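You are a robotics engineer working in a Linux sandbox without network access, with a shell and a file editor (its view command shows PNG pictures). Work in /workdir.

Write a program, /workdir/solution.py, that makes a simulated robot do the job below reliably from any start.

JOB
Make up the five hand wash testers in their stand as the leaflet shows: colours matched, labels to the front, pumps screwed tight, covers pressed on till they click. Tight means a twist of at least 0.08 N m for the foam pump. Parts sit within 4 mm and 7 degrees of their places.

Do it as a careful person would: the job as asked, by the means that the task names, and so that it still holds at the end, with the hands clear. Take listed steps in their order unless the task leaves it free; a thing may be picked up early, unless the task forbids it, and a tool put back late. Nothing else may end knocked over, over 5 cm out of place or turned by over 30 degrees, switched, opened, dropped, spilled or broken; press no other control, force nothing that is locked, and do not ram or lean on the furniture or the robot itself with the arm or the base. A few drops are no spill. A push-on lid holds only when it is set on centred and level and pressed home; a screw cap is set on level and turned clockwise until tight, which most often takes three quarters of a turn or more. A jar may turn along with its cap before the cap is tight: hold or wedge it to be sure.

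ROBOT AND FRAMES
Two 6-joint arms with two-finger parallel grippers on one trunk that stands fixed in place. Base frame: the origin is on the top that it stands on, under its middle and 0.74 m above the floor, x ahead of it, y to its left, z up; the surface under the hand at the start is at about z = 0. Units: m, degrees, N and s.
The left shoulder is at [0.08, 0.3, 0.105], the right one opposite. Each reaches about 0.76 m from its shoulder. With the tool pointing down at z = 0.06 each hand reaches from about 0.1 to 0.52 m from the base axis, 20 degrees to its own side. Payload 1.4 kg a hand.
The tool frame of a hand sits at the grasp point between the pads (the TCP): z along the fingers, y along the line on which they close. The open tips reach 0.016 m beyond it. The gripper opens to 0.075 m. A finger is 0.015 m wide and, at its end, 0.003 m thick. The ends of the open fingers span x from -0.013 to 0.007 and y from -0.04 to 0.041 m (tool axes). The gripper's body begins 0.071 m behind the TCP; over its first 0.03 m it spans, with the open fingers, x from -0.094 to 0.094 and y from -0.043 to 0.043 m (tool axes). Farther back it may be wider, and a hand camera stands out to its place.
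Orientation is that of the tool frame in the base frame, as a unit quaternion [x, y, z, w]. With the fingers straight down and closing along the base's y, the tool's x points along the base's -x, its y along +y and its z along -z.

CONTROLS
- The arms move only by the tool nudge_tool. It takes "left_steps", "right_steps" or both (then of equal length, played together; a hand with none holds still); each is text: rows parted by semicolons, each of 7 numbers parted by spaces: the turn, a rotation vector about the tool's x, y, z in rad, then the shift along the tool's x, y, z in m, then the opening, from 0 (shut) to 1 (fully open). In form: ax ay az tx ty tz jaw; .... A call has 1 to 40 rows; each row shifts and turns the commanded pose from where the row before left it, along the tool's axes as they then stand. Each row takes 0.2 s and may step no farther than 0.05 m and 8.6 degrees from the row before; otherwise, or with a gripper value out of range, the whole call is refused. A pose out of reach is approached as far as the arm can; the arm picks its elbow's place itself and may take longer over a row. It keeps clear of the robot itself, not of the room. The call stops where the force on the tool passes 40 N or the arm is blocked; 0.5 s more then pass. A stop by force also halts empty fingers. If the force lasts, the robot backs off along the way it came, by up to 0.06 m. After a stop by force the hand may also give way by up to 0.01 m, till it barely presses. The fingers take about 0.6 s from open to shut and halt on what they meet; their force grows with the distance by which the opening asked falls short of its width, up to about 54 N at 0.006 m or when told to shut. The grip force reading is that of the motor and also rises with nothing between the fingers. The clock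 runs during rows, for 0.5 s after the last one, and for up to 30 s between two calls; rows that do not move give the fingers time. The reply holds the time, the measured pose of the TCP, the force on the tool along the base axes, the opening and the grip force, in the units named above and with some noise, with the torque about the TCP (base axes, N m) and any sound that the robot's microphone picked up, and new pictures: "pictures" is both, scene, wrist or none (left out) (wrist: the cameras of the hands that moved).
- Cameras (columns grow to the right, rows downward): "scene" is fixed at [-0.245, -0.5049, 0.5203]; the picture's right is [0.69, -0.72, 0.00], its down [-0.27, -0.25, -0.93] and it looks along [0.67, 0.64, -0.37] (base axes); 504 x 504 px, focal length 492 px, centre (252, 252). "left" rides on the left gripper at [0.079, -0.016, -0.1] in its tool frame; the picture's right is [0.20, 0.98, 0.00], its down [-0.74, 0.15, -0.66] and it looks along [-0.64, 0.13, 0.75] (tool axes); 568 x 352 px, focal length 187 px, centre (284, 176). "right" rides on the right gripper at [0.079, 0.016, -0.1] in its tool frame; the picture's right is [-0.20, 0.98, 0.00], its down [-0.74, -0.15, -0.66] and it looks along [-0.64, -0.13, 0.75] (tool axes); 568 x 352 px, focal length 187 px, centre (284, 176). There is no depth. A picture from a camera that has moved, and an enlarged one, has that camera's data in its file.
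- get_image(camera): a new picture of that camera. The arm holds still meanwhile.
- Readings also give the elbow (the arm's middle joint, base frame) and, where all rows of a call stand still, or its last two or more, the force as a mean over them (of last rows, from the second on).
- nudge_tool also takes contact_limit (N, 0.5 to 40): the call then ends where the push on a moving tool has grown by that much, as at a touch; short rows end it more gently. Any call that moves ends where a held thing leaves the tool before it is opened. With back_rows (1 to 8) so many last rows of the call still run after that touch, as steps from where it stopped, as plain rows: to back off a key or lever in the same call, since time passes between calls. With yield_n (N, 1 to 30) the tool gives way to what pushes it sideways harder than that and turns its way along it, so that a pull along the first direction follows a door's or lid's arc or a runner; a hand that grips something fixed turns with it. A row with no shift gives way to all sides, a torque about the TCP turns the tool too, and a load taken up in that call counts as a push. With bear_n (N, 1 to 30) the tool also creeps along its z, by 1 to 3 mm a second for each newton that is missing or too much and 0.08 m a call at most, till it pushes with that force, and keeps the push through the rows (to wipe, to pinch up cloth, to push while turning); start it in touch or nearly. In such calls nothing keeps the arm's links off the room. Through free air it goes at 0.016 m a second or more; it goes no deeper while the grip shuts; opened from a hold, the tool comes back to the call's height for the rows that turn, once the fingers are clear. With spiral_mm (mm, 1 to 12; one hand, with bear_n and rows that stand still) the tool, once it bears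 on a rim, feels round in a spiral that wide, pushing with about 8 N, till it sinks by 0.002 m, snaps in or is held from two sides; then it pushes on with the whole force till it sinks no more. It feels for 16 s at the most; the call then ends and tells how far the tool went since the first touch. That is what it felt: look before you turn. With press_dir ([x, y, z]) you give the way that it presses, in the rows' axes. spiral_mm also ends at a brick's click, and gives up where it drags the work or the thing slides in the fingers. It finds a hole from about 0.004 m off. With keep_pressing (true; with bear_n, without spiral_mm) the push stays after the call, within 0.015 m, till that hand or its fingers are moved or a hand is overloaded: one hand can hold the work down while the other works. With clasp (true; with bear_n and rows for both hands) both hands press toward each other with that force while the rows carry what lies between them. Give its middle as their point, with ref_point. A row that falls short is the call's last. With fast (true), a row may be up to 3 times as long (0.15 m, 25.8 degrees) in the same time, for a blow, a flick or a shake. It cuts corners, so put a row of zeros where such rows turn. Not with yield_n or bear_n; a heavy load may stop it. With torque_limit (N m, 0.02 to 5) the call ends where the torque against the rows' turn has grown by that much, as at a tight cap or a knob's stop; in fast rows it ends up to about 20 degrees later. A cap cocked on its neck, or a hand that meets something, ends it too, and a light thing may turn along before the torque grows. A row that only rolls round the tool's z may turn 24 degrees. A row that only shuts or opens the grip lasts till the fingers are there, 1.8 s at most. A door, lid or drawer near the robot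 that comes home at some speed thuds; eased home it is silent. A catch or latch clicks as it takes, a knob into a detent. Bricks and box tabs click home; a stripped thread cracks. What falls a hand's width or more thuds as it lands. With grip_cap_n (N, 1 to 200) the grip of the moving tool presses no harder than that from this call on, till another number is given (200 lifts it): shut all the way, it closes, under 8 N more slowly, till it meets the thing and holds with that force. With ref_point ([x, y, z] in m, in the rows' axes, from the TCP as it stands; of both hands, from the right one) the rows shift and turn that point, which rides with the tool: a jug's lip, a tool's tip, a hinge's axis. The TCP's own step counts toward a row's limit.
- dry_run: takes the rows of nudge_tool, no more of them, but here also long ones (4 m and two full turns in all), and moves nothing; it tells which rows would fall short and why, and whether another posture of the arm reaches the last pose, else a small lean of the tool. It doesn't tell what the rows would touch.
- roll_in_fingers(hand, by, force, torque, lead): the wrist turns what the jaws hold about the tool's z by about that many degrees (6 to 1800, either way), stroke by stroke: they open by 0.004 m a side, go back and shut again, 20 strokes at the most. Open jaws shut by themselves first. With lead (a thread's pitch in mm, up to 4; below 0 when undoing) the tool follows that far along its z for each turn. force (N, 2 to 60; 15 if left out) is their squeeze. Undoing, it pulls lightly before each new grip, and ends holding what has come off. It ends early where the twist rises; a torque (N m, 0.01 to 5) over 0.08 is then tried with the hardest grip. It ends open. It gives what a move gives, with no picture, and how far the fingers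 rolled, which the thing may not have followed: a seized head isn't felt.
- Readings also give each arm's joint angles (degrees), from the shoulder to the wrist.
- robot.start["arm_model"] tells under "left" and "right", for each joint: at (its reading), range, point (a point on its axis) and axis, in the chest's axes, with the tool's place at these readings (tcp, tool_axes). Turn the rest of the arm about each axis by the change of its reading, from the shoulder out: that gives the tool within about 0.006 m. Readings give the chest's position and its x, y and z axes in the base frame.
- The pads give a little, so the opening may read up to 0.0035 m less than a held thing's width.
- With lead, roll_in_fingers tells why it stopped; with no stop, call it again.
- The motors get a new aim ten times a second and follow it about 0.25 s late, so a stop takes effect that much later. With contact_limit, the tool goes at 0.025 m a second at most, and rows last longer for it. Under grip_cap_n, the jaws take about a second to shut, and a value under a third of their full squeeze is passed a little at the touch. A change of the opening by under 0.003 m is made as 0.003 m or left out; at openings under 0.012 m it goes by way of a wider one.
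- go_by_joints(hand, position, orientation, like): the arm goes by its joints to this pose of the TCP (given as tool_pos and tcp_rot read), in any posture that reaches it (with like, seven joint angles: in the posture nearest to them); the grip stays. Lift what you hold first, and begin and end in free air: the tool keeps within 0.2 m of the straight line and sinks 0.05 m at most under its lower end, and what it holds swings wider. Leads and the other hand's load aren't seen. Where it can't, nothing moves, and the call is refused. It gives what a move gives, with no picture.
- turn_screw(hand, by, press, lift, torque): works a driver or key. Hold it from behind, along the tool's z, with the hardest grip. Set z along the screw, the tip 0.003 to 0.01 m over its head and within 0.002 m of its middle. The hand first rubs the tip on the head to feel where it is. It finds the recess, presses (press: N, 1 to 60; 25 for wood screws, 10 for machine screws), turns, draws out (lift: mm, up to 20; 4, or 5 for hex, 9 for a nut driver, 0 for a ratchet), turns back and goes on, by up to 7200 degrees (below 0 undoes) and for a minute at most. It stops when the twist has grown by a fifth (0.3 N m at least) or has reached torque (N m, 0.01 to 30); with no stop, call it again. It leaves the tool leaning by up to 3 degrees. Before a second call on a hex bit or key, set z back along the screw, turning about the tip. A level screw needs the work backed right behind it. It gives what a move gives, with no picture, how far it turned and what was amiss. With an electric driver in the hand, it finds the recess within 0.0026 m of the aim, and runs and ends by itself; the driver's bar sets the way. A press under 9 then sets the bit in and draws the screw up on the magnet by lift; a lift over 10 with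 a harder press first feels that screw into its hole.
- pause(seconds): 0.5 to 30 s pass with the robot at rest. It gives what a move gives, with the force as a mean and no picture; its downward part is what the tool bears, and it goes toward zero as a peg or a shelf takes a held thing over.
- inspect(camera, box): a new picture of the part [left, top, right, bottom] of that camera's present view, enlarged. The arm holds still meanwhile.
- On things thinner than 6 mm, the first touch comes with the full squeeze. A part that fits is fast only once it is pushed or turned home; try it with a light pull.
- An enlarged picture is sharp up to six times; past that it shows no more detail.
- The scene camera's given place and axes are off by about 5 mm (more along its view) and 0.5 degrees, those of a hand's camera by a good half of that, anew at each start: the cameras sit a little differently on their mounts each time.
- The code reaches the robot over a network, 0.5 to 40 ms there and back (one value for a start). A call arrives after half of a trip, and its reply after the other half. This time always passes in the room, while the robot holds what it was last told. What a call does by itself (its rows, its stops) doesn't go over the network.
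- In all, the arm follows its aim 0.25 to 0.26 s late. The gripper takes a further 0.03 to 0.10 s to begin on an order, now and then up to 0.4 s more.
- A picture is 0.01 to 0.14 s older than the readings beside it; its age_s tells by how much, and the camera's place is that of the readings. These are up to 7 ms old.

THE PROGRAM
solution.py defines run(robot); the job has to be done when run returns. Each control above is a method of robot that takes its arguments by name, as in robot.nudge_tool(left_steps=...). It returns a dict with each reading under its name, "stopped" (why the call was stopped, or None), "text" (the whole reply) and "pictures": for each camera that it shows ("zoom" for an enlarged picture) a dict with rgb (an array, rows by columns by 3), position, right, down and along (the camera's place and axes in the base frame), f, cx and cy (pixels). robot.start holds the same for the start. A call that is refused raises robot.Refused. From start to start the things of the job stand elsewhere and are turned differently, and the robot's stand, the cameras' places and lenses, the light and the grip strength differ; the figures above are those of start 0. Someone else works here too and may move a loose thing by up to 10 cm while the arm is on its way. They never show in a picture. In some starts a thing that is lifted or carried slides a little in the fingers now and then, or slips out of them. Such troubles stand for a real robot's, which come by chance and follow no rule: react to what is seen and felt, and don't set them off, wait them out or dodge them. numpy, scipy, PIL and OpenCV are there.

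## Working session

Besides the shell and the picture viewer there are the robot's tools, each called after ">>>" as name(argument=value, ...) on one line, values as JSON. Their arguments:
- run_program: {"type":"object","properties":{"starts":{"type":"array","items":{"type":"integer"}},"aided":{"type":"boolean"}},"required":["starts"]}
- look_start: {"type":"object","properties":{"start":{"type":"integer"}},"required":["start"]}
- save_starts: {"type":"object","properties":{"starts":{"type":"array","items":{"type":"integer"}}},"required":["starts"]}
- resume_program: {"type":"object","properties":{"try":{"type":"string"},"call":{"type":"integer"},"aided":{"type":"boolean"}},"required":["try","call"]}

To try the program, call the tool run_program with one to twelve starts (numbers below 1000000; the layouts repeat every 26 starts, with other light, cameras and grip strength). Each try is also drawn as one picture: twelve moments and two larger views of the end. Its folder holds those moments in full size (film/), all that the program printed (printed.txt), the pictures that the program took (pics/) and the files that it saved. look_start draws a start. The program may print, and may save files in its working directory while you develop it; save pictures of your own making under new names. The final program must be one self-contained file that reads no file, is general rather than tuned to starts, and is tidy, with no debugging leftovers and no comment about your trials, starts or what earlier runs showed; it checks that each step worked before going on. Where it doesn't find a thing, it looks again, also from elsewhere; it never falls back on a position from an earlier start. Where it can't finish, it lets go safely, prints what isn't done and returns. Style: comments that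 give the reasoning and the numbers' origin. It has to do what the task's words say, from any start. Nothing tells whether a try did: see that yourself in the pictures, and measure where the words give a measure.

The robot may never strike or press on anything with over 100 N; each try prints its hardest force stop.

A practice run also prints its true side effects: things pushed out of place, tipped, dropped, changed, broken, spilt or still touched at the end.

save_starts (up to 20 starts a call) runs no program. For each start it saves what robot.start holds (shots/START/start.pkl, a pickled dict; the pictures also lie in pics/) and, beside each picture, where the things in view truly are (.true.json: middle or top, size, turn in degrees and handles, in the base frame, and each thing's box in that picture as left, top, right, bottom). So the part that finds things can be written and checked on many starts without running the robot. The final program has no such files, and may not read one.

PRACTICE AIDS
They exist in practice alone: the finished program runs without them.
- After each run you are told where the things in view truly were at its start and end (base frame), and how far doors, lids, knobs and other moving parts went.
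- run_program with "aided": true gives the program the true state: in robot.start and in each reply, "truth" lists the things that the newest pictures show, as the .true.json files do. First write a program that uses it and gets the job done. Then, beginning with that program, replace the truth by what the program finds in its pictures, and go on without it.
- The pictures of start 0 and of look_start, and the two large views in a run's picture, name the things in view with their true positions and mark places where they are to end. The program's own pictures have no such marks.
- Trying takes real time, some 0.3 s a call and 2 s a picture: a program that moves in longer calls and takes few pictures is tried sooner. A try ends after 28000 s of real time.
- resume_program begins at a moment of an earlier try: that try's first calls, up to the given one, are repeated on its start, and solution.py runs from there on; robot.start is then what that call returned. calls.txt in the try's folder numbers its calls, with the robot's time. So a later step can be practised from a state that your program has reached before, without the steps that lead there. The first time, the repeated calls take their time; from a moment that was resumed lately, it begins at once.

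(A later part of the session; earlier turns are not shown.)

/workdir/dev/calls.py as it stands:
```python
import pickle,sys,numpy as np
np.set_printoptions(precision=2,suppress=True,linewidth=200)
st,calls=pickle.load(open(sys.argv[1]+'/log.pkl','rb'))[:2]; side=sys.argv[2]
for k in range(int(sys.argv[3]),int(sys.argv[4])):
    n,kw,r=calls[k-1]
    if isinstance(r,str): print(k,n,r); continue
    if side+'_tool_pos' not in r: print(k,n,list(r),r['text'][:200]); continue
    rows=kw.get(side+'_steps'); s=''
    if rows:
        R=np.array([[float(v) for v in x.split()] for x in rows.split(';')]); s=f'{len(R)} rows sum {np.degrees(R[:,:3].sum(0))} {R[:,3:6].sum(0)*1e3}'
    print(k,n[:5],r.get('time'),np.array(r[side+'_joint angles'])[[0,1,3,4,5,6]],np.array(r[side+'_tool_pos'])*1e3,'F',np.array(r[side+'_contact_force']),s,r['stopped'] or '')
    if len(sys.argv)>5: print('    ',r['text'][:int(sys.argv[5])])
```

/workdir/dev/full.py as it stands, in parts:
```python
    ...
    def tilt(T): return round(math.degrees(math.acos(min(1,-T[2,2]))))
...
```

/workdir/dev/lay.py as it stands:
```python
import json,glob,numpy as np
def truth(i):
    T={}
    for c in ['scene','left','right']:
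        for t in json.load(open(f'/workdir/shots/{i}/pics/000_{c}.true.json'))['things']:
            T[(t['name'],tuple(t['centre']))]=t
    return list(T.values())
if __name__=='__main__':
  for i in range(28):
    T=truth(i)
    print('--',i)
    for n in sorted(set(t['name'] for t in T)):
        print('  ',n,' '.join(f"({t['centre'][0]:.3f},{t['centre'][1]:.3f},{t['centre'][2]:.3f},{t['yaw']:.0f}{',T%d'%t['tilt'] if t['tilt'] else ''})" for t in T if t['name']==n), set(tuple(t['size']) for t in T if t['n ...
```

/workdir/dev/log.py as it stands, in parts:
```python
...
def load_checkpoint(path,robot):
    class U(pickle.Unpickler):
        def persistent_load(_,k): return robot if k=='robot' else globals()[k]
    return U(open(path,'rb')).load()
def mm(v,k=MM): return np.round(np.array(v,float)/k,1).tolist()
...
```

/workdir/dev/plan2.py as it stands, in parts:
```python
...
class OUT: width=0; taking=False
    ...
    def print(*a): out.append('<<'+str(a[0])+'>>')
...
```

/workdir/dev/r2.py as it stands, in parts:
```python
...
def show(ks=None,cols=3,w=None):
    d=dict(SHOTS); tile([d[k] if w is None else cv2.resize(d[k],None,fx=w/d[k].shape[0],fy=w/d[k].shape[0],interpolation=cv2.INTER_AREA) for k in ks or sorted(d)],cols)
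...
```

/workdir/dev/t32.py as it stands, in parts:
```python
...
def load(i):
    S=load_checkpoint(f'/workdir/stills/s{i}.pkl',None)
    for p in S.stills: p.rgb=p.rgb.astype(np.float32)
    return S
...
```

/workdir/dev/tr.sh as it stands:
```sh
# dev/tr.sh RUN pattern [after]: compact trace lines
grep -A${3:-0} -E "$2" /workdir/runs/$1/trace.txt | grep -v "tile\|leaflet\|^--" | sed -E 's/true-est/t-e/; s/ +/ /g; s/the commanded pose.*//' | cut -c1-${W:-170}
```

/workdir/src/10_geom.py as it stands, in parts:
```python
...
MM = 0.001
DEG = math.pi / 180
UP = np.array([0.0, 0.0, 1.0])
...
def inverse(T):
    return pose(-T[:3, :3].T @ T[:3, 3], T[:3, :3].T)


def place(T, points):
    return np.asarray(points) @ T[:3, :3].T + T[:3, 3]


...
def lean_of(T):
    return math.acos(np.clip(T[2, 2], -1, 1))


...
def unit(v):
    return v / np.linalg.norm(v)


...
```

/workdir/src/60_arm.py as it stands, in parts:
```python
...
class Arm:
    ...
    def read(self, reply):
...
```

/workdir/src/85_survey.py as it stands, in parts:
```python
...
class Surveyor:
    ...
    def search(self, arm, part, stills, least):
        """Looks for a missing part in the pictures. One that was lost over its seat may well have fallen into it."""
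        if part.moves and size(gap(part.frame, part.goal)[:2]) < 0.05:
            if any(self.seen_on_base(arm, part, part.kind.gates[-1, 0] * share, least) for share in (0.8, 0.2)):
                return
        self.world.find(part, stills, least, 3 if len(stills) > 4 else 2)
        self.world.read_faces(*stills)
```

View /workdir/dev/m.png

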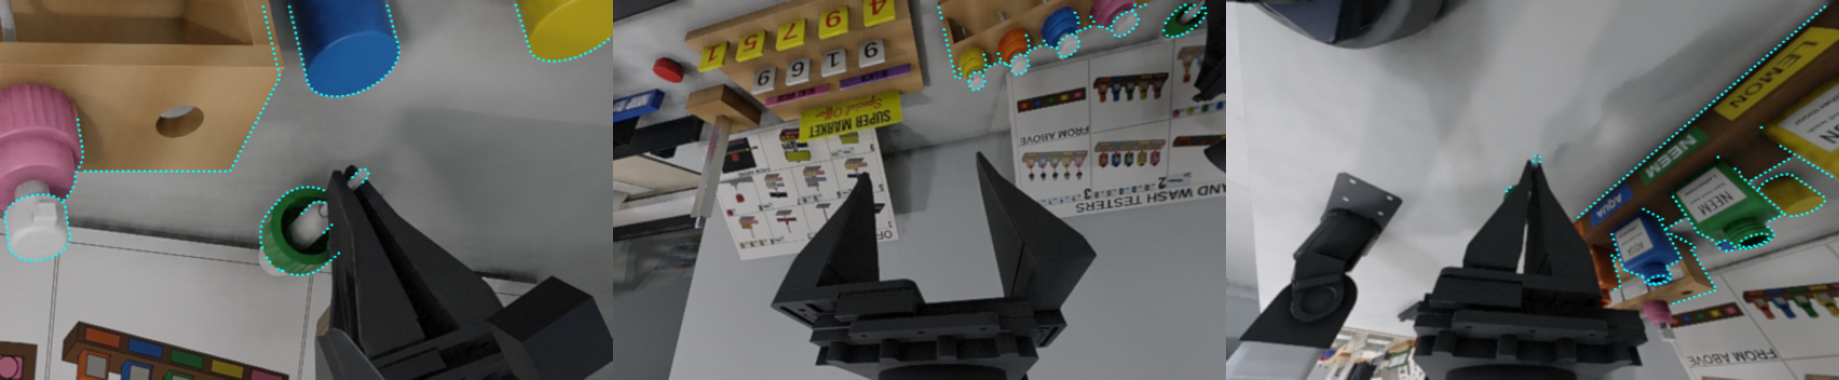

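```bash
cd /workdir && W=175 bash dev/tr.sh 032_start61 "c3[3-9][0-9] |c4[0-4][0-9] " | head -50
```

```text
 375s c336 gate 33.0 OK n 3 1.6 0.6 32.7 / 0.1 0.2 0.6 t-e [-2.4, 0.0, -0.4] z0.084 yaw-94.0 tilt0
 377s c339 gate 14.0 OK n 0 0.5 0.9 13.2 / 0.3 -0.4 -0.6 t-e [-2.7, -0.0, -0.9] z0.064 yaw-95.0 tilt0
 379s c342 gate 0.0 OK n 0 0.7 -0.4 0.8 / 0.0 0.2 0.6 t-e [-2.4, 0.1, -0.5] z0.052 yaw-94.0 tilt0
 383s c346 measure blue bottle 0.7 share 0.84 twist 0.0 t-e [-2.0, 0.2, -0.4] z0.052 yaw-94.0 tilt0
 383s c346 TAKE yellow pump right cost 21.9 w 19 tilt 41 lean 101 facing 0.0 [400.6, -219.9, 29.6] t-e [-1.5, 0.2, 2.0] z0.022 yaw138.0 tilt106
 395s c355 !! follow the right arm was held up
 398s c357 TAKE yellow pump right cost 24.1 w 33 tilt 34 lean 101 facing 0.0 [400.9, -219.4, 29.5] t-e [-1.2, 1.3, 2.0] z0.022 yaw135.0 tilt106
 414s c371 slid -0.2 -0.6 -0.2 / 0.3 -3.5 1.9 share 0.74 t-e [-2.3, 1.0, 2.0] z0.039 yaw136.0 tilt106
 414s c371 held 32.5 share 0.74 -0.3 -0.6 -0.0 / 0.2 -3.6 2.0 t-e [-2.3, 1.0, 2.0] z0.039 yaw136.0 tilt106
 414s c371 to ('stopover', [413.9, 163.4, 36.0], 106) tilt 32
 420s c373 shift left [380.0, 300.6, 272.8]
 434s c386 TAKE yellow pump left cost 6.0 w 33 tilt 36 lean 106 facing 0.0 [413.1, 162.7, 36.1] t-e [-2.1, 1.2, -0.2] z0.022 yaw118.0 tilt106
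 442s c388 shift right [183.2, -28.8, 272.4]
 454s c405 held 32.2 share 0.64 -0.5 0.2 0.5 / 0.1 -0.2 -0.8 t-e [-2.5, 0.5, 1.2] z0.04 yaw118.0 tilt106
 454s c405 to home tilt 70
 463s c407 shift right [379.9, -169.4, 362.4]
 463s c409 !! advance the left arm would come too near the robot itself
 466s c413 to ('stopover', [413.1, 162.7, 36.1], 106) tilt 36
 472s c415 shift right [183.7, -30.3, 267.9]
 482s c429 TAKE yellow pump left cost 7.4 w 33 tilt 35 lean 105 facing 0.0 [414.1, 160.6, 34.5] t-e [-1.7, 1.2, 0.3] z0.022 yaw118.0 tilt106
 498s c446 held 32.2 share 0.63 0.9 0.3 0.7 / -0.1 -0.6 -0.1 t-e [-2.4, 0.5, 0.7] z0.038 yaw118.0 tilt106
 498s c446 to home tilt 70
 508s c448 shift right [380.0, -169.2, 360.7]
```

```bash
cd /workdir && for s in 57 66 52; do echo == $s; grep -B3 -A6 -E "not in its place|not as it was" runs/032_start$s/trace.txt | grep -v "tile\|leaflet\|^--" | sed -E 's/true-est/t-e/; s/ +/ /g' | cut -c1-190; done
```

```text
== 57
 396s c344 measure yellow pump 10.5 share 0.66 twist -0.01 t-e [-1.8, -3.4, -0.9] z0.086 yaw70.0 tilt11
 415s c351 measure yellow pump 11.3 share 0.65 twist 0.01 t-e [-0.7, -2.5, -1.1] z0.087 yaw-95.0 tilt9
 433s c360 NOT ON BASE yellow pump 0.18 t-e [-0.7, 0.5, -1.1] z0.087 yaw100.0 tilt9
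 433s c360 !! measure the yellow pump is not in its place
 436s c370 NOT ON BASE yellow pump 0.21 t-e [-0.7, 0.4, -1.1] z0.087 yaw100.0 tilt9
 436s c376 NOT ON BASE yellow pump 0.26 t-e [-0.7, 0.4, -1.1] z0.087 yaw100.0 tilt9
 444s c385 NOT ON BASE yellow pump 0.43 t-e [-0.7, 0.5, -1.1] z0.087 yaw100.0 tilt9
 444s c391 NOT ON BASE yellow pump 0.02 t-e [-0.7, 0.5, -1.1] z0.087 yaw100.0 tilt9
 452s c400 NOT ON BASE yellow pump 0.45 t-e [-0.7, 0.5, -1.1] z0.087 yaw100.0 tilt9
 452s c406 NOT ON BASE yellow pump 0.05 t-e [-0.7, 0.5, -1.1] z0.087 yaw100.0 tilt9
== 66
 697s c557 gate 17.0 OK n 1 -0.5 0.4 17.1 / 0.1 0.2 -0.2 t-e [2.2, 0.7, -0.8] z0.093 yaw49.0 tilt0
 699s c560 gate 10.0 OK n 0 2.9 1.3 12.4 / 0.1 -0.4 0.0 t-e [1.5, 0.7, -1.1] z0.088 yaw49.0 tilt0
 704s c566 NOT ON BASE blue pump 0.18 t-e [0.5, -0.3, -2.1] z0.087 yaw50.0 tilt10
 704s c566 !! measure the blue pump is not in its place
 704s c573 NOT ON BASE blue pump 0.17 t-e [0.5, -0.4, -2.0] z0.087 yaw50.0 tilt10
 704s c577 NOT ON BASE blue pump 0.08 t-e [0.5, -0.4, -2.0] z0.087 yaw50.0 tilt10
 711s c586 NOT ON BASE blue pump 0.09 t-e [0.4, -0.4, -2.0] z0.087 yaw50.0 tilt10
 711s c592 NOT ON BASE blue pump 0.04 t-e [0.4, -0.4, -2.0] z0.087 yaw50.0 tilt10
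 718s c594 shift right [276.2, -171.8, 362.6]
 720s c601 NOT ON BASE blue pump 0.05 t-e [0.5, -0.4, -2.0] z0.087 yaw50.0 tilt10
 1314s c1012 shift right [185.3, -29.4, 269.5]
 1317s c1016 TRUE NEW pump cover [375.0, 231.0, 17.0] 75.0 0
 1317s c1018 MOVED green cover False 0.0 0.0 0.0 / 0.0 0.0 0.0 [172. 0.] t-e [-39.3, -64.4, 0.1] z0.017 yaw82.0 tilt0
 1317s c1018 !! take the green cover is not as it was
 1317s c1021 LOOKED ROUND from 1018 ['green cover'] [] [('green cover', True, [371.8, 229.6, 0.0], 0, 't-e [3.2, 1.4, -0.1] z0.017 yaw75.0 tilt0')]
 1317s c1021 TAKE blue cover left cost 0.5 w 31 tilt 20 lean 0 facing 0.0 [328.3, 101.8, -0.3] t-e [2.6, 0.1, 0.2] z0.017 yaw75.0 tilt0
 1331s c1034 held 29.9 share 0.83 -0.6 0.4 0.8 / -0.2 -1.0 -0.0 t-e [2.8, 0.6, 2.0] z0.035 yaw75.0 tilt0
 1331s c1034 to home tilt 18
 1334s c1036 shift right [382.5, -166.7, 362.8]
 1346s c1051 gate 33.0 OK n 2 0.9 -0.5 32.7 / 0.3 0.1 -0.2 t-e [1.1, 0.1, -0.8] z0.149 yaw-16.0 tilt1
== 52
 201s c181 shift right [380.5, -30.5, 270.6]
 207s c191 RELOCATE green bottle 0.39 True
 207s c191 MOVED green bottle True 0.3 3.9 -0.0 / 0.0 0.1 10.5 [244. 96.] t-e [-3.3, -3.4, 0.7] z0.044 yaw136.0 tilt0
 207s c191 !! take the green bottle is not as it was
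 211s c192 TAKE green bottle left cost 0.4 w 32 tilt 10 lean 0 facing 52.1 [445.3, 349.6, 0.0] t-e [-3.3, -3.4, 0.7] z0.044 yaw136.0 tilt0
 214s c197 RELOCATE green bottle 0.43 True
 214s c197 MOVED green bottle True -0.4 -2.9 0.1 / -0.0 0.1 -7.5 [319. 140.] t-e [-2.8, 0.8, 0.9] z0.044 yaw136.0 tilt0
 214s c197 !! take the green bottle is not as it was
 214s c197 TAKE green bottle left cost 0.4 w 32 tilt 10 lean 0 facing 54.1 [444.8, 345.4, -0.1] t-e [-2.8, 0.8, 0.9] z0.044 yaw136.0 tilt0
 222s c206 RELOCATE green bottle 0.39 False
 233s c215 held 31.7 share 0.58 -0.2 0.2 -0.4 / -0.1 0.3 -0.7 t-e [-2.4, 1.3, -0.3] z0.061 yaw136.0 tilt0
 233s c215 to home tilt 10
 237s c217 shift right [179.6, -168.9, 272.2]
 248s c232 gate 33.0 OK n 2 0.7 -0.3 35.6 / 0.5 -0.5 -0.3 t-e [-2.6, 1.5, -1.2] z0.086 yaw-97.0 tilt0
```

```bash
cd /workdir && W=165 bash dev/tr.sh 032_start57 "c3[2-9][0-9] |c4[0-9][0-9] " | head -50; echo; W=165 bash dev/tr.sh 032_start66 "c5[4-9][0-9] |c6[0-9][0-9] " | head -40
```

```text
 366s c323 gate 17.0 OK n 1 0.2 -0.6 17.4 / 0.0 0.0 -0.1 t-e [-3.5, -6.4, -3.8] z0.091 yaw-132.0 tilt2
 369s c325 gate 10.0 OK n 0 0.7 2.0 14.6 / 0.9 -0.2 -0.1 t-e [-3.6, -6.2, -3.9] z0.088 yaw-132.0 tilt2
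 373s c328 measure yellow pump 11.3 share 0.71 twist -0.04 t-e [-2.6, -4.2, -2.1] z0.086 yaw-132.0 tilt12
 373s c328 SCREW yellow pump
 376s c330 shift right [180.8, -31.4, 274.9]
 396s c344 measure yellow pump 10.5 share 0.66 twist -0.01 t-e [-1.8, -3.4, -0.9] z0.086 yaw70.0 tilt11
 415s c351 measure yellow pump 11.3 share 0.65 twist 0.01 t-e [-0.7, -2.5, -1.1] z0.087 yaw-95.0 tilt9
 433s c360 NOT ON BASE yellow pump 0.18 t-e [-0.7, 0.5, -1.1] z0.087 yaw100.0 tilt9
 433s c360 !! measure the yellow pump is not in its place
 436s c370 NOT ON BASE yellow pump 0.21 t-e [-0.7, 0.4, -1.1] z0.087 yaw100.0 tilt9
 436s c376 NOT ON BASE yellow pump 0.26 t-e [-0.7, 0.4, -1.1] z0.087 yaw100.0 tilt9
 444s c385 NOT ON BASE yellow pump 0.43 t-e [-0.7, 0.5, -1.1] z0.087 yaw100.0 tilt9
 444s c391 NOT ON BASE yellow pump 0.02 t-e [-0.7, 0.5, -1.1] z0.087 yaw100.0 tilt9
 452s c400 NOT ON BASE yellow pump 0.45 t-e [-0.7, 0.5, -1.1] z0.087 yaw100.0 tilt9
 452s c406 NOT ON BASE yellow pump 0.05 t-e [-0.7, 0.5, -1.1] z0.087 yaw100.0 tilt9
 466s c412 LOOKED ROUND from 361 ['yellow pump'] [] [('yellow pump', True, [212.4, 238.9, 38.2], 9, 't-e [-1.1, -2.6, -1.4] z0.087 yaw100.0 tilt9')]
 466s c412 SCREW yellow pump
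 468s c414 shift right [180.3, -29.5, 270.5]
 490s c425 measure yellow pump 8.8 share 0.31 twist 0.0 t-e [0.1, -3.2, 0.8] z0.087 yaw-62.0 tilt10
 507s c432 measure yellow pump 5.7 share 0.54 twist -0.01 t-e [-1.6, -2.3, -2.1] z0.081 yaw130.0 tilt0
 525s c440 measure yellow pump 4.4 share 0.69 twist -0.01 t-e [-0.6, -3.0, -1.8] z0.08 yaw-34.0 tilt0
 542s c447 measure yellow pump 2.7 share 0.6 twist 0.03 t-e [-0.3, -2.7, -1.1] z0.079 yaw161.0 tilt0
 559s c454 measure yellow pump 1.2 share 0.71 twist 0.03 t-e [-1.2, -2.9, -1.6] z0.077 yaw-3.0 tilt0
 576s c461 measure yellow pump -0.8 share 0.72 twist 0.02 t-e [-0.4, -3.0, -0.5] z0.076 yaw-167.0 tilt0
 590s c465 stop: the left arm stopped: stopped in row 10 (left hand): the torque grew by the amount asked; 
 590s c468 measure yellow pump -0.1 share 0.79 twist 0.03 t-e [-0.7, -2.9, -2.3] z0.075 yaw129.0 tilt0
 601s c474 stop: the left arm stopped: stopped in row 2 (left hand): the torque grew by the amount asked; 
 601s c477 measure yellow pump 0.7 share 0.77 twist -0.02 t-e [-0.8, -1.3, -3.1] z0.075 yaw131.0 tilt0
 604s c479 fast True
 604s c479 TAKE green pump left cost 2.3 w 33 tilt 20 lean 0 facing 0.0 [408.4, 102.5, 13.4] t-e [-0.7, -1.5, 0.8] z0.065 yaw10.0 tilt0
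 622s c495 held 32.1 share 0.74 -0.2 0.2 -1.0 / 0.4 -0.0 0.2 t-e [-1.3, -1.4, 0.4] z0.14 yaw11.0 tilt0
 622s c495 to home tilt 20
 625s c497 shift right [180.4, -30.2, 270.6]

 686s c543 slid 2.3 0.2 6.2 / 0.1 -1.8 0.6 share 0.65 t-e [1.5, 1.0, -0.3] z0.182 yaw64.0 tilt2
 686s c543 to home tilt 17
 692s c551 gate 77.0 OK n 0 -0.2 -0.4 76.0 / 0.3 -0.1 -0.2 t-e [0.8, 0.5, -0.7] z0.152 yaw49.0 tilt0
 697s c557 gate 17.0 OK n 1 -0.5 0.4 17.1 / 0.1 0.2 -0.2 t-e [2.2, 0.7, -0.8] z0.093 yaw49.0 tilt0
 699s c560 gate 10.0 OK n 0 2.9 1.3 12.4 / 0.1 -0.4 0.0 t-e [1.5, 0.7, -1.1] z0.088 yaw49.0 tilt0
 704s c566 NOT ON BASE blue pump 0.18 t-e [0.5, -0.3, -2.1] z0.087 yaw50.0 tilt10
 704s c566 !! measure the blue pump is not in its place
 704s c573 NOT ON BASE blue pump 0.17 t-e [0.5, -0.4, -2.0] z0.087 yaw50.0 tilt10
 704s c577 NOT ON BASE blue pump 0.08 t-e [0.5, -0.4, -2.0] z0.087 yaw50.0 tilt10
 711s c586 NOT ON BASE blue pump 0.09 t-e [0.4, -0.4, -2.0] z0.087 yaw50.0 tilt10
 711s c592 NOT ON BASE blue pump 0.04 t-e [0.4, -0.4, -2.0] z0.087 yaw50.0 tilt10
 718s c594 shift right [276.2, -171.8, 362.6]
 720s c601 NOT ON BASE blue pump 0.05 t-e [0.5, -0.4, -2.0] z0.087 yaw50.0 tilt10
 720s c605 NOT ON BASE blue pump 0.23 t-e [0.5, -0.4, -2.0] z0.087 yaw50.0 tilt10
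 730s c614 NOT ON BASE blue pump 0.23 t-e [0.5, -0.4, -2.0] z0.087 yaw50.0 tilt10
 730s c620 NOT ON BASE blue pump 0.14 t-e [0.5, -0.4, -2.0] z0.087 yaw50.0 tilt10
 741s c622 shift right [382.4, -297.7, 359.3]
 743s c629 NOT ON BASE blue pump 0.22 t-e [0.5, -0.3, -2.1] z0.087 yaw50.0 tilt10
 743s c633 NOT ON BASE blue pump 0.19 t-e [0.5, -0.3, -2.1] z0.087 yaw50.0 tilt10
 754s c635 shift left [180.2, 30.9, 361.5]
 758s c642 NOT ON BASE blue pump 0.05 t-e [0.5, -0.4, -2.1] z0.087 yaw50.0 tilt10
 758s c646 NOT ON BASE blue pump 0.13 t-e [0.5, -0.4, -2.1] z0.087 yaw50.0 tilt10
 767s c653 LOOKED ROUND from 566 ['blue pump'] [] [('blue pump', True, [194.7, -43.7, 37.2], 10, 't-e [2.1, -0.2, -0.2] z0.087 yaw50.0 tilt10')]
 767s c653 SCREW blue pump
 771s c655 shift left [281.6, 167.7, 359.9]
 789s c666 measure blue pump 5.7 share 0.34 twist 0.04 t-e [3.4, 0.5, 0.6] z0.081 yaw-98.0 tilt0
 806s c671 measure blue pump 3.8 share 0.74 twist 0.03 t-e [2.3, 1.0, -0.6] z0.08 yaw106.0 tilt0
 822s c676 measure blue pump 2.4 share 0.74 twist 0.02 t-e [2.2, 0.8, -0.1] z0.079 yaw-43.0 tilt0
 840s c681 measure blue pump 1.1 share 0.75 twist 0.0 t-e [2.2, 1.0, 0.1] z0.078 yaw167.0 tilt0
 857s c686 measure blue pump -0.0 share 0.75 twist -0.01 t-e [2.4, 1.0, -0.8] z0.076 yaw20.0 tilt0
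 875s c691 measure blue pump -1.1 share 0.81 twist 0.22 t-e [2.1, 0.9, -0.6] z0.075 yaw-100.0 tilt0
 888s c696 stop: the right arm stopped: stopped in row 3 (right hand): the torque grew by the amount asked; 
 888s c697 measure blue pump 0.8 share 0.81 twist 0.01 t-e [1.6, 0.7, -2.5] z0.075 yaw-99.0 tilt0
```

```bash
cd /workdir && python3 - <<'E'
import re,glob
for d in sorted(glob.glob('runs/032_start*')):
    L=open(d+'/trace.txt').read().splitlines()
    for i,l in enumerate(L):
        if 'gate 10.0' in l:
            p=[x for x in L[:i] if 'gate 17.0' in x][-1]
            f=lambda s: re.search(r'n \d+ (.*?) /',s).group(1)
            nx=[x for x in L[i+1:i+60] if ('measure' in x and 'pump' in x and '!!' not in x) or 'fast' in x]
            out=[]
            for x in nx:
                if 'fast' in x: break
                out.append(re.search(r' z0\.0(\d+)',x).group(1)+'/'+re.search(r'tilt(\d+)',x).group(1))
            t=re.search(r'tilt (\d+)',[x for x in L[:i] if 'to home' in x][-1]).group(1)
            print(d[-2:],'t',t,'|',f(p),'|',f(l),'|',' '.join(out[:5]),len(out))
E
```

```text
44 t 20 | -0.0 0.1 19.0 | 1.1 0.2 11.1 | 81/0 8/0 79/0 78/0 77/0 9
44 t 20 | 0.7 0.5 18.1 | 0.8 0.1 12.2 | 81/0 8/0 79/0 78/0 77/0 9
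44 t 20 | -0.4 0.0 15.5 | 0.6 1.1 10.2 | 81/0 8/0 79/0 78/0 77/0 9
44 t 29 | 0.2 0.1 16.6 | 1.3 -2.6 12.5 | 87/9 87/9 87/9 86/10 87/9 11
44 t 59 | 2.9 -0.1 13.1 | 3.0 2.2 12.9 | 81/0 8/0 79/0 77/0 76/0 7
52 t 20 | 0.1 -0.4 17.0 | 1.2 1.4 12.3 | 86/9 8/0 79/0 78/0 77/0 9
52 t 21 | -0.1 -0.1 16.7 | 0.4 -0.5 9.1 | 81/0 8/0 79/0 78/0 77/0 8
52 t 30 | 0.5 -0.6 17.7 | 2.7 -1.5 12.5 | 87/11 8/0 79/0 78/0 77/0 8
52 t 19 | 0.7 0.9 16.9 | 1.9 1.0 11.7 | 86/11 8/0 79/0 77/0 76/0 7
52 t 40 | 1.9 0.1 15.8 | 3.3 0.9 12.1 | 87/9 8/0 79/0 78/0 77/0 8
57 t 71 | 0.2 -0.6 17.4 | 0.7 2.0 14.6 | 86/12 86/11 87/9 87/10 81/0 11
57 t 20 | 0.4 -0.6 17.1 | 0.5 -1.1 12.5 | 86/11 8/0 79/0 78/0 76/0 7
57 t 20 | -0.8 0.0 17.5 | 0.2 -0.8 10.2 | 81/0 8/0 79/0 78/0 77/0 8
57 t 20 | -0.3 0.2 14.7 | 0.5 -2.2 12.4 | 86/9 81/0 8/0 79/0 78/0 9
57 t 19 | 0.1 0.6 16.8 | 0.7 -0.8 10.0 | 81/0 8/0 79/0 77/0 76/0 7
58 t 70 | -0.5 -0.0 18.3 | 1.1 0.1 11.7 | 81/0 81/0 8/0 79/0 78/0 9
58 t 20 | 1.3 0.5 16.8 | 0.9 0.9 12.2 | 81/0 8/0 79/0 78/0 77/0 9
58 t 21 | 0.9 -0.0 17.3 | 1.0 3.1 12.3 | 81/0 81/0 8/0 79/0 78/0 10
58 t 29 | 0.6 -0.4 17.9 | -0.9 2.0 7.9 | 81/0 8/0 79/0 78/0 77/0 9
58 t 30 | -0.1 -0.0 17.3 | -0.6 0.2 8.8 | 81/0 8/0 79/0 77/0 76/0 7
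61 t 70 | 0.0 0.3 15.8 | 1.3 0.9 9.4 | 81/0 8/0 79/0 77/0 76/0 7
61 t 10 | -0.8 0.3 17.2 | 1.0 -1.3 9.4 | 81/0 81/0 8/0 79/0 78/0 9
61 t 10 | 0.6 -0.3 17.4 | 0.5 -1.5 8.8 | 81/0 8/0 79/0 77/0 76/0 7
61 t 20 | -0.5 0.7 16.3 | 2.1 0.7 11.2 | 81/0 81/0 8/0 79/0 78/0 10
61 t 21 | 0.3 -0.1 17.8 | -0.1 -0.0 10.6 | 81/0 8/0 79/0 77/0 76/0 7
64 t 11 | -0.2 -1.3 16.6 | -1.5 0.8 9.4 | 81/0 8/0 79/0 78/0 77/0 8
64 t 21 | -0.6 0.8 15.3 | 0.5 -1.6 9.1 | 81/0 8/0 79/0 78/0 77/0 9
64 t 30 | -0.5 -0.9 16.4 | 0.1 0.4 11.4 | 81/0 8/0 79/0 78/0 77/0 7
64 t 30 | -0.1 -0.9 18.0 | 0.7 -0.1 9.7 | 81/0 8/0 79/0 77/0 76/0 7
64 t 40 | -0.7 -0.5 15.6 | 0.7 0.8 12.6 | 81/0 8/0 79/0 77/0 76/0 7
66 t 70 | -0.6 -0.7 17.1 | -1.0 -1.0 11.7 | 81/0 8/0 79/0 77/0 76/0 7
66 t 20 | -0.8 0.5 13.5 | 1.3 0.5 7.9 | 81/0 8/0 79/0 78/0 77/0 7
66 t 17 | -0.5 0.4 17.1 | 2.9 1.3 12.4 | 81/0 8/0 79/0 78/0 76/0 8
66 t 20 | 0.2 -0.5 16.7 | 1.1 0.9 12.8 | 81/0 8/0 79/0 78/0 77/0 8
66 t 20 | -0.9 0.3 15.5 | 0.5 -0.3 5.8 | 81/0 8/0 79/0 77/0 76/0 9
```

```bash
cd /workdir && cat > dev/t39.py <<'E'
exec(open('/workdir/dev/rp.py').read()); exec(open('/workdir/dev/log.py').read())
import re
class R: pass
for d in sorted(glob.glob('runs/032_start*')):
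    for l in open(d+'/trace.txt'):
        m=re.search(r' c(\d+) SCREW (\w+)',l)
        if m:
            S=load_checkpoint(f'{d}/ck{m.group(1)}.pkl',R); p=[p for p in S.world.pumps if p.colour==m.group(2)][0]
            T=inverse(p.goal)@p.frame
            if lean_of(T)>4*DEG:
                h=unit(T[:2,2]); n=np.array([-h[1],h[0]])
                print(d[-2:],p.colour,'lean %.1f'%(lean_of(T)/DEG),[ (mm(place(T,UP*z*MM)[:2]@h),mm(place(T,UP*z*MM)[:2]@n),mm(place(T,UP*z*MM)[2]-z*MM)) for z in (0,57.5,69.5)])
E
python3 dev/t39.py
```

```text
44 yellow lean 9.6 [(-7.4, 0.4, 11.9), (2.2, 0.4, 11.1), (4.2, 0.4, 10.9)]
52 orange lean 8.3 [(-7.3, 0.0, 11.9), (1.0, 0.0, 11.3), (2.7, 0.0, 11.2)]
52 blue lean 11.2 [(-9.3, 0.4, 11.4), (1.9, 0.4, 10.3), (4.2, 0.4, 10.1)]
52 pink lean 11.0 [(-9.7, -0.1, 10.9), (1.3, -0.1, 9.9), (3.6, -0.1, 9.7)]
52 yellow lean 7.4 [(-5.6, 0.4, 11.8), (1.8, 0.4, 11.3), (3.4, 0.4, 11.2)]
57 yellow lean 8.2 [(-7.3, 0.1, 11.3), (1.0, 0.1, 10.7), (2.7, 0.1, 10.6)]
57 yellow lean 8.9 [(-5.8, -0.9, 11.7), (3.0, -0.9, 11.0), (4.9, -0.9, 10.8)]
57 green lean 10.1 [(-9.8, 0.4, 11.2), (0.2, 0.4, 10.4), (2.3, 0.4, 10.2)]
57 blue lean 9.1 [(-8.0, -0.1, 11.6), (1.2, -0.1, 10.8), (3.1, -0.1, 10.7)]
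66 blue lean 9.4 [(-7.3, 0.4, 11.2), (2.1, 0.4, 10.5), (4.1, 0.4, 10.3)]
```

```bash
cd /workdir && python3 dev/calls.py runs/032_start61 right 347 358 2>&1 | cut -c1-190 | grep -v "taken"; cat > /tmp/c.py <<'E'
show(cols=3,w=400)
E
CK=346 WANT="349 350 351 353 354 356" python3 dev/r2.py runs/032_start61 dev/full.py "$(cat /tmp/c.py)" 2>&1 | tail -3 | cut -c1-250
```

```text
347 dry_run ['stopped', 'text', 'every row is in reach', 'truth', 'pictures'] every row is in reach
348 nudge 390.7 [-21.4 -23.6 140.8  40.1  52.2 -60.3] [ 298.4 -316.5   68.9] F [0.  0.1 0.1] 15 rows sum [12.65 20.52  9.43] [328.05  -0.97  56.87] 
350 inspect ['stopped', 'text', '5.97 times; it has an f, cx and cy of its own', 'truth', 'pictures'] 5.97 times; it has an f, cx and cy of its own
351 inspect ['stopped', 'text', '5.20 times; it has an f, cx and cy of its own', 'truth', 'pictures'] 5.20 times; it has an f, cx and cy of its own
352 nudge 393.0 [-13.9 -19.6 146.2  24.8  56.  -50.9] [ 318.3 -296.9   39.7] F [ 0.4 -0.3 -0.9] 6 rows sum [0.58 0.17 0.68] [ 1.5   1.44 40.41] 
354 inspect ['stopped', 'text', '5.97 times; it has an f, cx and cy of its own', 'truth', 'pictures'] 5.97 times; it has an f, cx and cy of its own
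355 nudge 394.9 [-11.5 -16.6 146.1  18.3  55.9 -49.7] [ 338.1 -289.6   38.1] F [-3.8 -0.7  7.2] 5 rows sum [-1.39  0.15 -1.12] [ 1.02 -0.91 19.76] 
356 go_by 395.6 [-11.6 -16.7 146.   18.3  55.8 -49.7] [ 338.5 -290.1   39.2] F [ 0.1 -0.7  1.6]  
357 nudge 397.6 [-22.  -25.2 140.3  39.   51.2 -61.1] [ 305.8 -319.2   80.1] F [ 0.2  1.  -0.9] 7 rows sum [ 0.37  0.03 -0.13] [ -2.27  -2.66 -60.73] 
the right arm was held up
cpu 9 wall 10
end of log
```

View /workdir/dev/m.png

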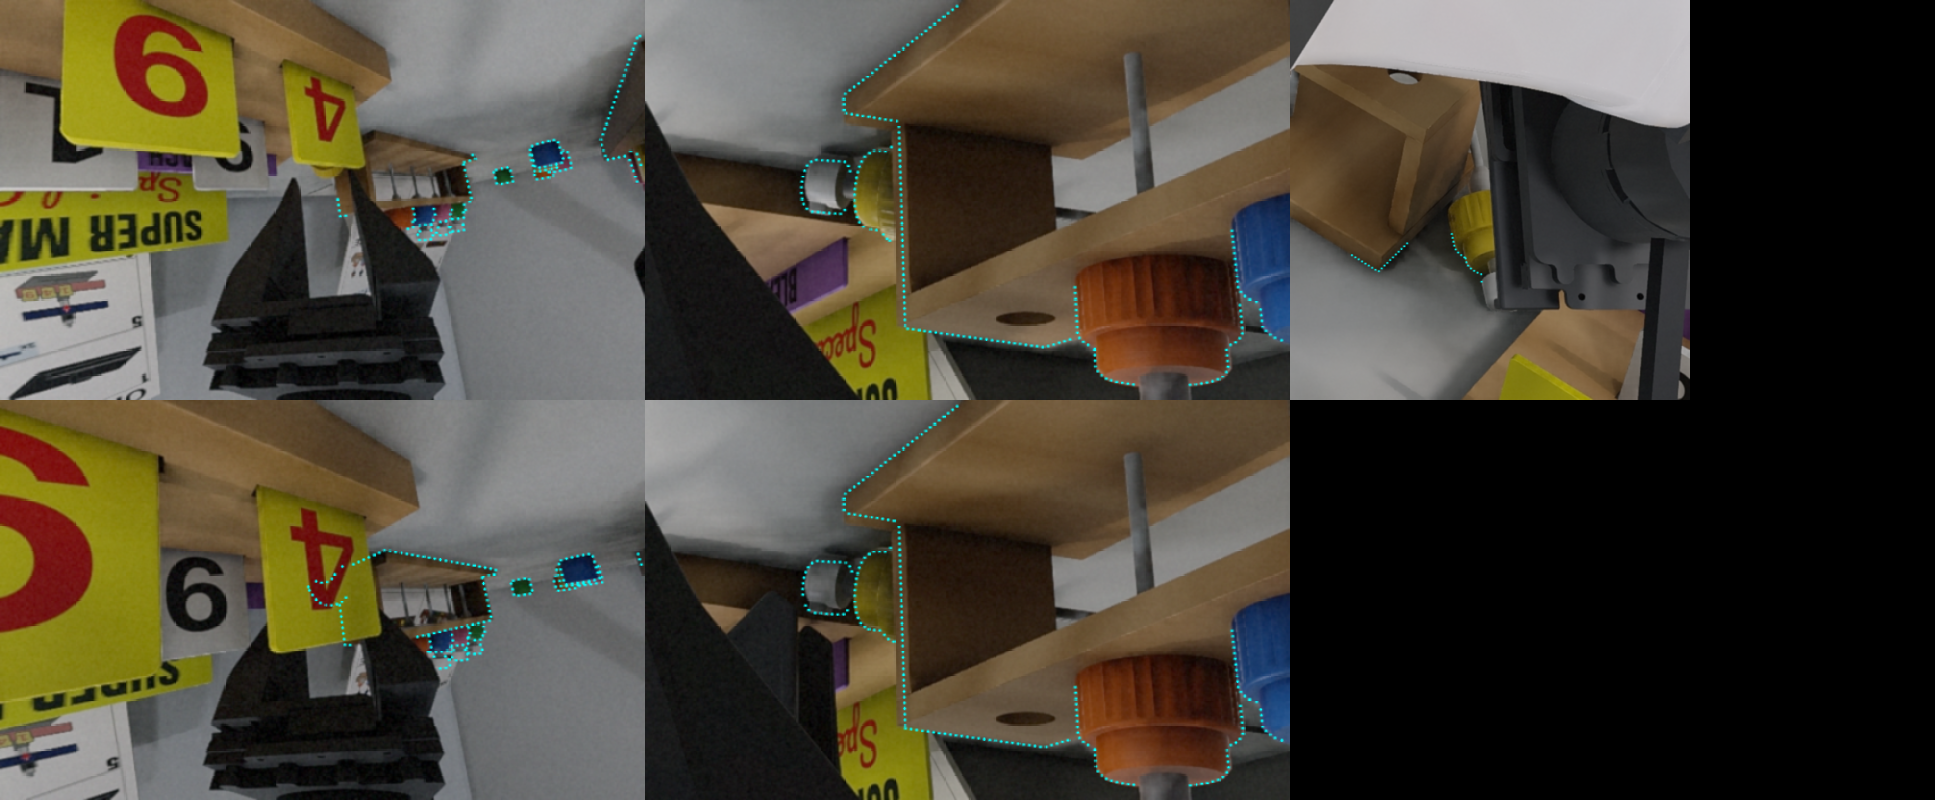

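```bash
cd /workdir && cat dev/t37.py; cat dev/t36.py | head -30; python3 - <<'E'
import json,glob
for i in (9,1,2,4):
    f=glob.glob(f'/workdir/shots/{i}/pics/*scene*.true.json')[0]; T=json.load(open(f))
    T=T if isinstance(T,list) else T.get('things',T)
    print(i,[(t['name'][:12],[round(v*1000) for v in t.get('centre',t.get('top',[0]))],[round(v*1000) for v in t.get('size',[])],t.get('yaw')) for t in T if t['name'] not in('tester bottle','foam pump','pump cover') and 'tile' not in t['name']])
E
```

```text
import sys; A=sys.argv[1:]; sys.argv=sys.argv[:1]
exec(open('/workdir/dev/plan2.py').read())
def why(S,arm,part,frame,n=12):
    P=S.planner; k=part.kind; tools=((frame@k.spins)[:,None]@k.grasps); op=np.broadcast_to(np.minimum(k.widths+SPARE_OPENING,FULL_OPENING),tools.shape[:2]).ravel(); G=np.tile(k.grasps,(len(k.spins),1,1)); tools=tools.reshape(-1,4,4)
    rise=P.rise(part,frame); q=arm.solve(np.array([tools,backed(tools,APPROACH/3),backed(tools,APPROACH),shifted(tools,UP*rise)])); room=arm.chain.room(q); things=P.obstacles(part); names=['top']+[t.name or 'fixed%d'%P.fixed.index(t) for t in things]
    ok=np.flatnonzero((room.min(0)>-.3)&(tools[:,2,2]<-.25)&(np.abs(tools[:,2,1])<.3)); rows=[]
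    H=np.array([clearances(arm.balls(e[ok],op[ok]),things) for e in q])
    for j,i in enumerate(ok):
        e,c=np.unravel_index(H[:,j].argmin(),H[:,j].shape); w=room[:,i].argmin(); jj=np.minimum(q[w,i]-arm.chain.low,arm.chain.high-q[w,i]).argmin()
        rows.append((min(H[:,j].min()/MM,room[:,i].min()/DEG-2),f'z{place(G[i],PAD)[2]/MM:.0f} tilt{tilt(tools[i])} toward{math.atan2(tools[i,1,2],tools[i,0,2])/DEG:.0f} xz{tools[i,2,0]:.1f} hard{H[e,j,c]/MM:.0f} {names[c]}@{e} room{room[w,i]/DEG:.0f} j{jj+1}@{w}'))
    for r in sorted(rows,reverse=True)[:n]: print('   ',r[1])
out=[]; S=build(int(A[0])); W=S.world
exec(A[1])
import sys; A=sys.argv[1:]; sys.argv=sys.argv[:1]
exec(open('/workdir/dev/plan2.py').read())
def adv(s,parts):
    if parts[0].kind.name==A[1] and not any(p.placed for p in parts):
        for p in parts:
            tk=s.planner.costs(p,p.frame[None])[0]+p.kind.costs; go=s.planner.costs(p,p.goal[None])[0].min(1)
            print('   ',p.name,mm(p.frame[:3,3]),'yaw %.0f'%(yaw_of(p.frame)/DEG),'take',tk.min((1,2)).round(1),'goal',mm(p.goal[:2,3]),go.min(1).round(1),'direct %.1f'%(tk+go[:,None]).min(),'all %.1f'%s.planner.carry(p).cost)
        print()
hook(Job,'advance',adv)
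out=[]; S=build(int(A[0])); W=S.world
print('stand',mm(W.stand.frame[:2,3]),yaw_of(W.stand.frame)/DEG,'rack',mm(W.rack.frame[:2,3]),yaw_of(W.rack.frame)/DEG,'wall',S.planner.fixed[-1].shape.low[1])
if A[1]=='bottle': W.pumps=W.covers=[]
else: W.covers=[]
S.work(); print(*out)
9 [('tester stand', [153, 31, 17], [390, 70, 34], -95.0)]
1 [('tester stand', [319, 51, 17], [390, 70, 34], -91.0)]
2 [('tester stand', [239, 97, 17], [390, 70, 34], -93.0)]
4 [('tester stand', [249, 87, 17], [390, 70, 34], -97.0)]
```

```bash
cd /workdir && cat dev/plan2.py dev/pl.sh; ls beliefs | tr '\n' ' '
```

```text
# offline: the whole job on an ideal robot, from survey beliefs (beliefs/bN.pkl) or true layouts
exec(open('/workdir/dev/rp.py').read()); exec(open('/workdir/dev/log.py').read())
from lay import truth
class R:
    class Refused(Exception): pass
def build(i):
    if os.path.exists(f'/workdir/beliefs/b{i}.pkl'):
        S=load_checkpoint(f'/workdir/beliefs/b{i}.pkl',R); S.__dict__.setdefault('parked',{a:a.eased(own_side(a,*PARKED)) for a in S.arms}); return S
    R.start=pickle.load(open(f'/workdir/shots/{i}/start.pkl','rb')); S=Job(R); W=S.world; T=truth(i)
    def of(n): return [t for t in T if t['name']==n]
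    s=of('tester stand')[0]; W.lay(W.stand,standing(*s['centre'][:2],0,s['yaw']*DEG),1,1)
    for p,t in zip(W.bottles,of('tester bottle')): W.lay(p,standing(*t['centre'][:2],0,t['yaw']*DEG),1,1)
    for p,t in zip(W.covers,of('pump cover')): W.lay(p,standing(*t['centre'][:2]),1,1)
    up=[t for t in of('foam pump') if t['tilt']<20]
    for p,t in zip(W.pumps,up): W.lay(p,standing(*t['centre'][:2],.014),1,1)
    if len(up)>=2:
        sp=np.array([t['centre'] for t in up])*(1,1,0); al=np.linalg.svd(sp-sp.mean(0))[2][0]; al*=np.sign(al[1]); top=sp[np.argmax(sp[:,1])]
        W.lay(W.rack,standing(*(top-al*.1),math.atan2(al[1],al[0])),1,1)
    global wall_seam
    wall_seam=lambda p,y: min(w for w in (.443,.493,.543,.62) if w>y+.018)
    S.planner.fence_in([])
    for a in S.arms: send(a,[S.parked[a]])
    return S
def send(s,aims,**k):
    q=s.aim=np.array(aims[-1]); T=s.chain.forward(q); r=dict(s.reply,stopped='torque' if 'torque_limit' in k else None); s.sag=np.zeros(6); s.sounds+='snap'*(s.held is None)
    r.update({f'{s.side}_joint angles':np.insert(np.degrees(q),2,0),f'{s.side}_tool_pos':T[:3,3],f'{s.side}_tcp_rot':to_quaternion(T[:3,:3]),f'{s.side}_width':s.opening or (OUT.width if s.held or OUT.taking else 0)}); s.read(r)
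Arm.send=send; Arm.learn_aim=Arm.rehearse=lambda *s:None
Job.look=Job.look_round=lambda *a,**k:None; Job.examine=lambda *a,**k:1.0
def measure(s,arm,p,g): s.world.stack(p,0,2); return 0
Job.measure=measure
class OUT: width=0; taking=False
def tilt(T): return round(math.degrees(math.acos(min(1,-T[2,2]))))
def hook(cls,name,pre=None,post=None):
    f=getattr(cls,name)
    def g(s,*a,**k):
        if pre: pre(s,*a,**k)
        r=f(s,*a,**k)
        if post: post(s,r,*a,**k)
        return r
    setattr(cls,name,g)
def t0(s,p,c):
    OUT.width=c.width; OUT.taking=True; T=p.frame@c.grasp; OUT.t=time.time()
    B=c.arm.balls(c.arm.solve(T)[None],c.width+SPARE_OPENING); hard=clearances(B,s.planner.obstacles(p)).min(); soft=clearances(B,s.world.surroundings)[0,1:]
    out.append(f"{p.kind.name[0]}{c.arm.side[0]}{c.cost:.1f}"+(f"[w{c.width/MM:.0f} z{place(c.grasp,PAD)[2]/MM:.0f} t{tilt(T)} roll{T[2,1]:.2f} hard{hard/MM:.0f} soft{np.round(soft/MM).astype(int)}]" if c.cost>2.5 else ''))
hook(Handler,'take',t0,lambda *a: setattr(OUT,'taking',False))
hook(Planner,'destination',post=lambda s,r,arm,*c,**k: out.append(f"->{mm(place(r[1],arm.held.kind.grip)[:2])}") if not r[0] else tilt(r[1]@inverse(arm.held.state))>35 and out.append(f"home t{tilt(r[1]@inverse(arm.held.state))}"))
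hook(Planner,'sweep',post=lambda s,r,p: out.append(f"s{len(r[1])}"))
for i in map(int,sys.argv[1:]):
    out=[]; print_=print; S=build(i); t=time.time()
    def print(*a): out.append('<<'+str(a[0])+'>>')
    if os.environ.get('ONLY'):
        for p in S.world.bottles+[p for p in S.world.pumps if p.upright]: S.world.stack(p,0,2); p.fast=True
        S.world.covers=[]
    S.work(); S.finish(); print=print_
    print(i,'%.0fs'%(time.time()-t),*out,flush=True)
cd /workdir; n=$#; h=$(( (n+1)/2 )); (timeout 570 python3 dev/plan2.py "${@:1:h}" > /tmp/a.txt 2>&1 &  timeout 570 python3 dev/plan2.py "${@:h+1}" > /tmp/b.txt 2>&1; wait); cat /tmp/a.txt /tmp/b.txt | sed -E 's/ (p[lr][2-5]\.[0-9])\[w33 z70 t[0-4]?[0-9] [^]]*\]\]/ \1/g; s/ roll-?0.0[0-9]//g; s/ soft\[30 30 30 30 30\]//g; s/ s[0-9]+//g; s/ [bc][lr][01]\.[0-9]//g; s/ +/ /g; s/<<All five.*//' | cut -c1-420
b1.pkl b11.pkl b13.pkl b14.pkl b15.pkl b19.pkl b2.pkl b20.pkl b24.pkl b4.pkl b5.pkl b6.pkl b8.pkl b9.pkl 
```

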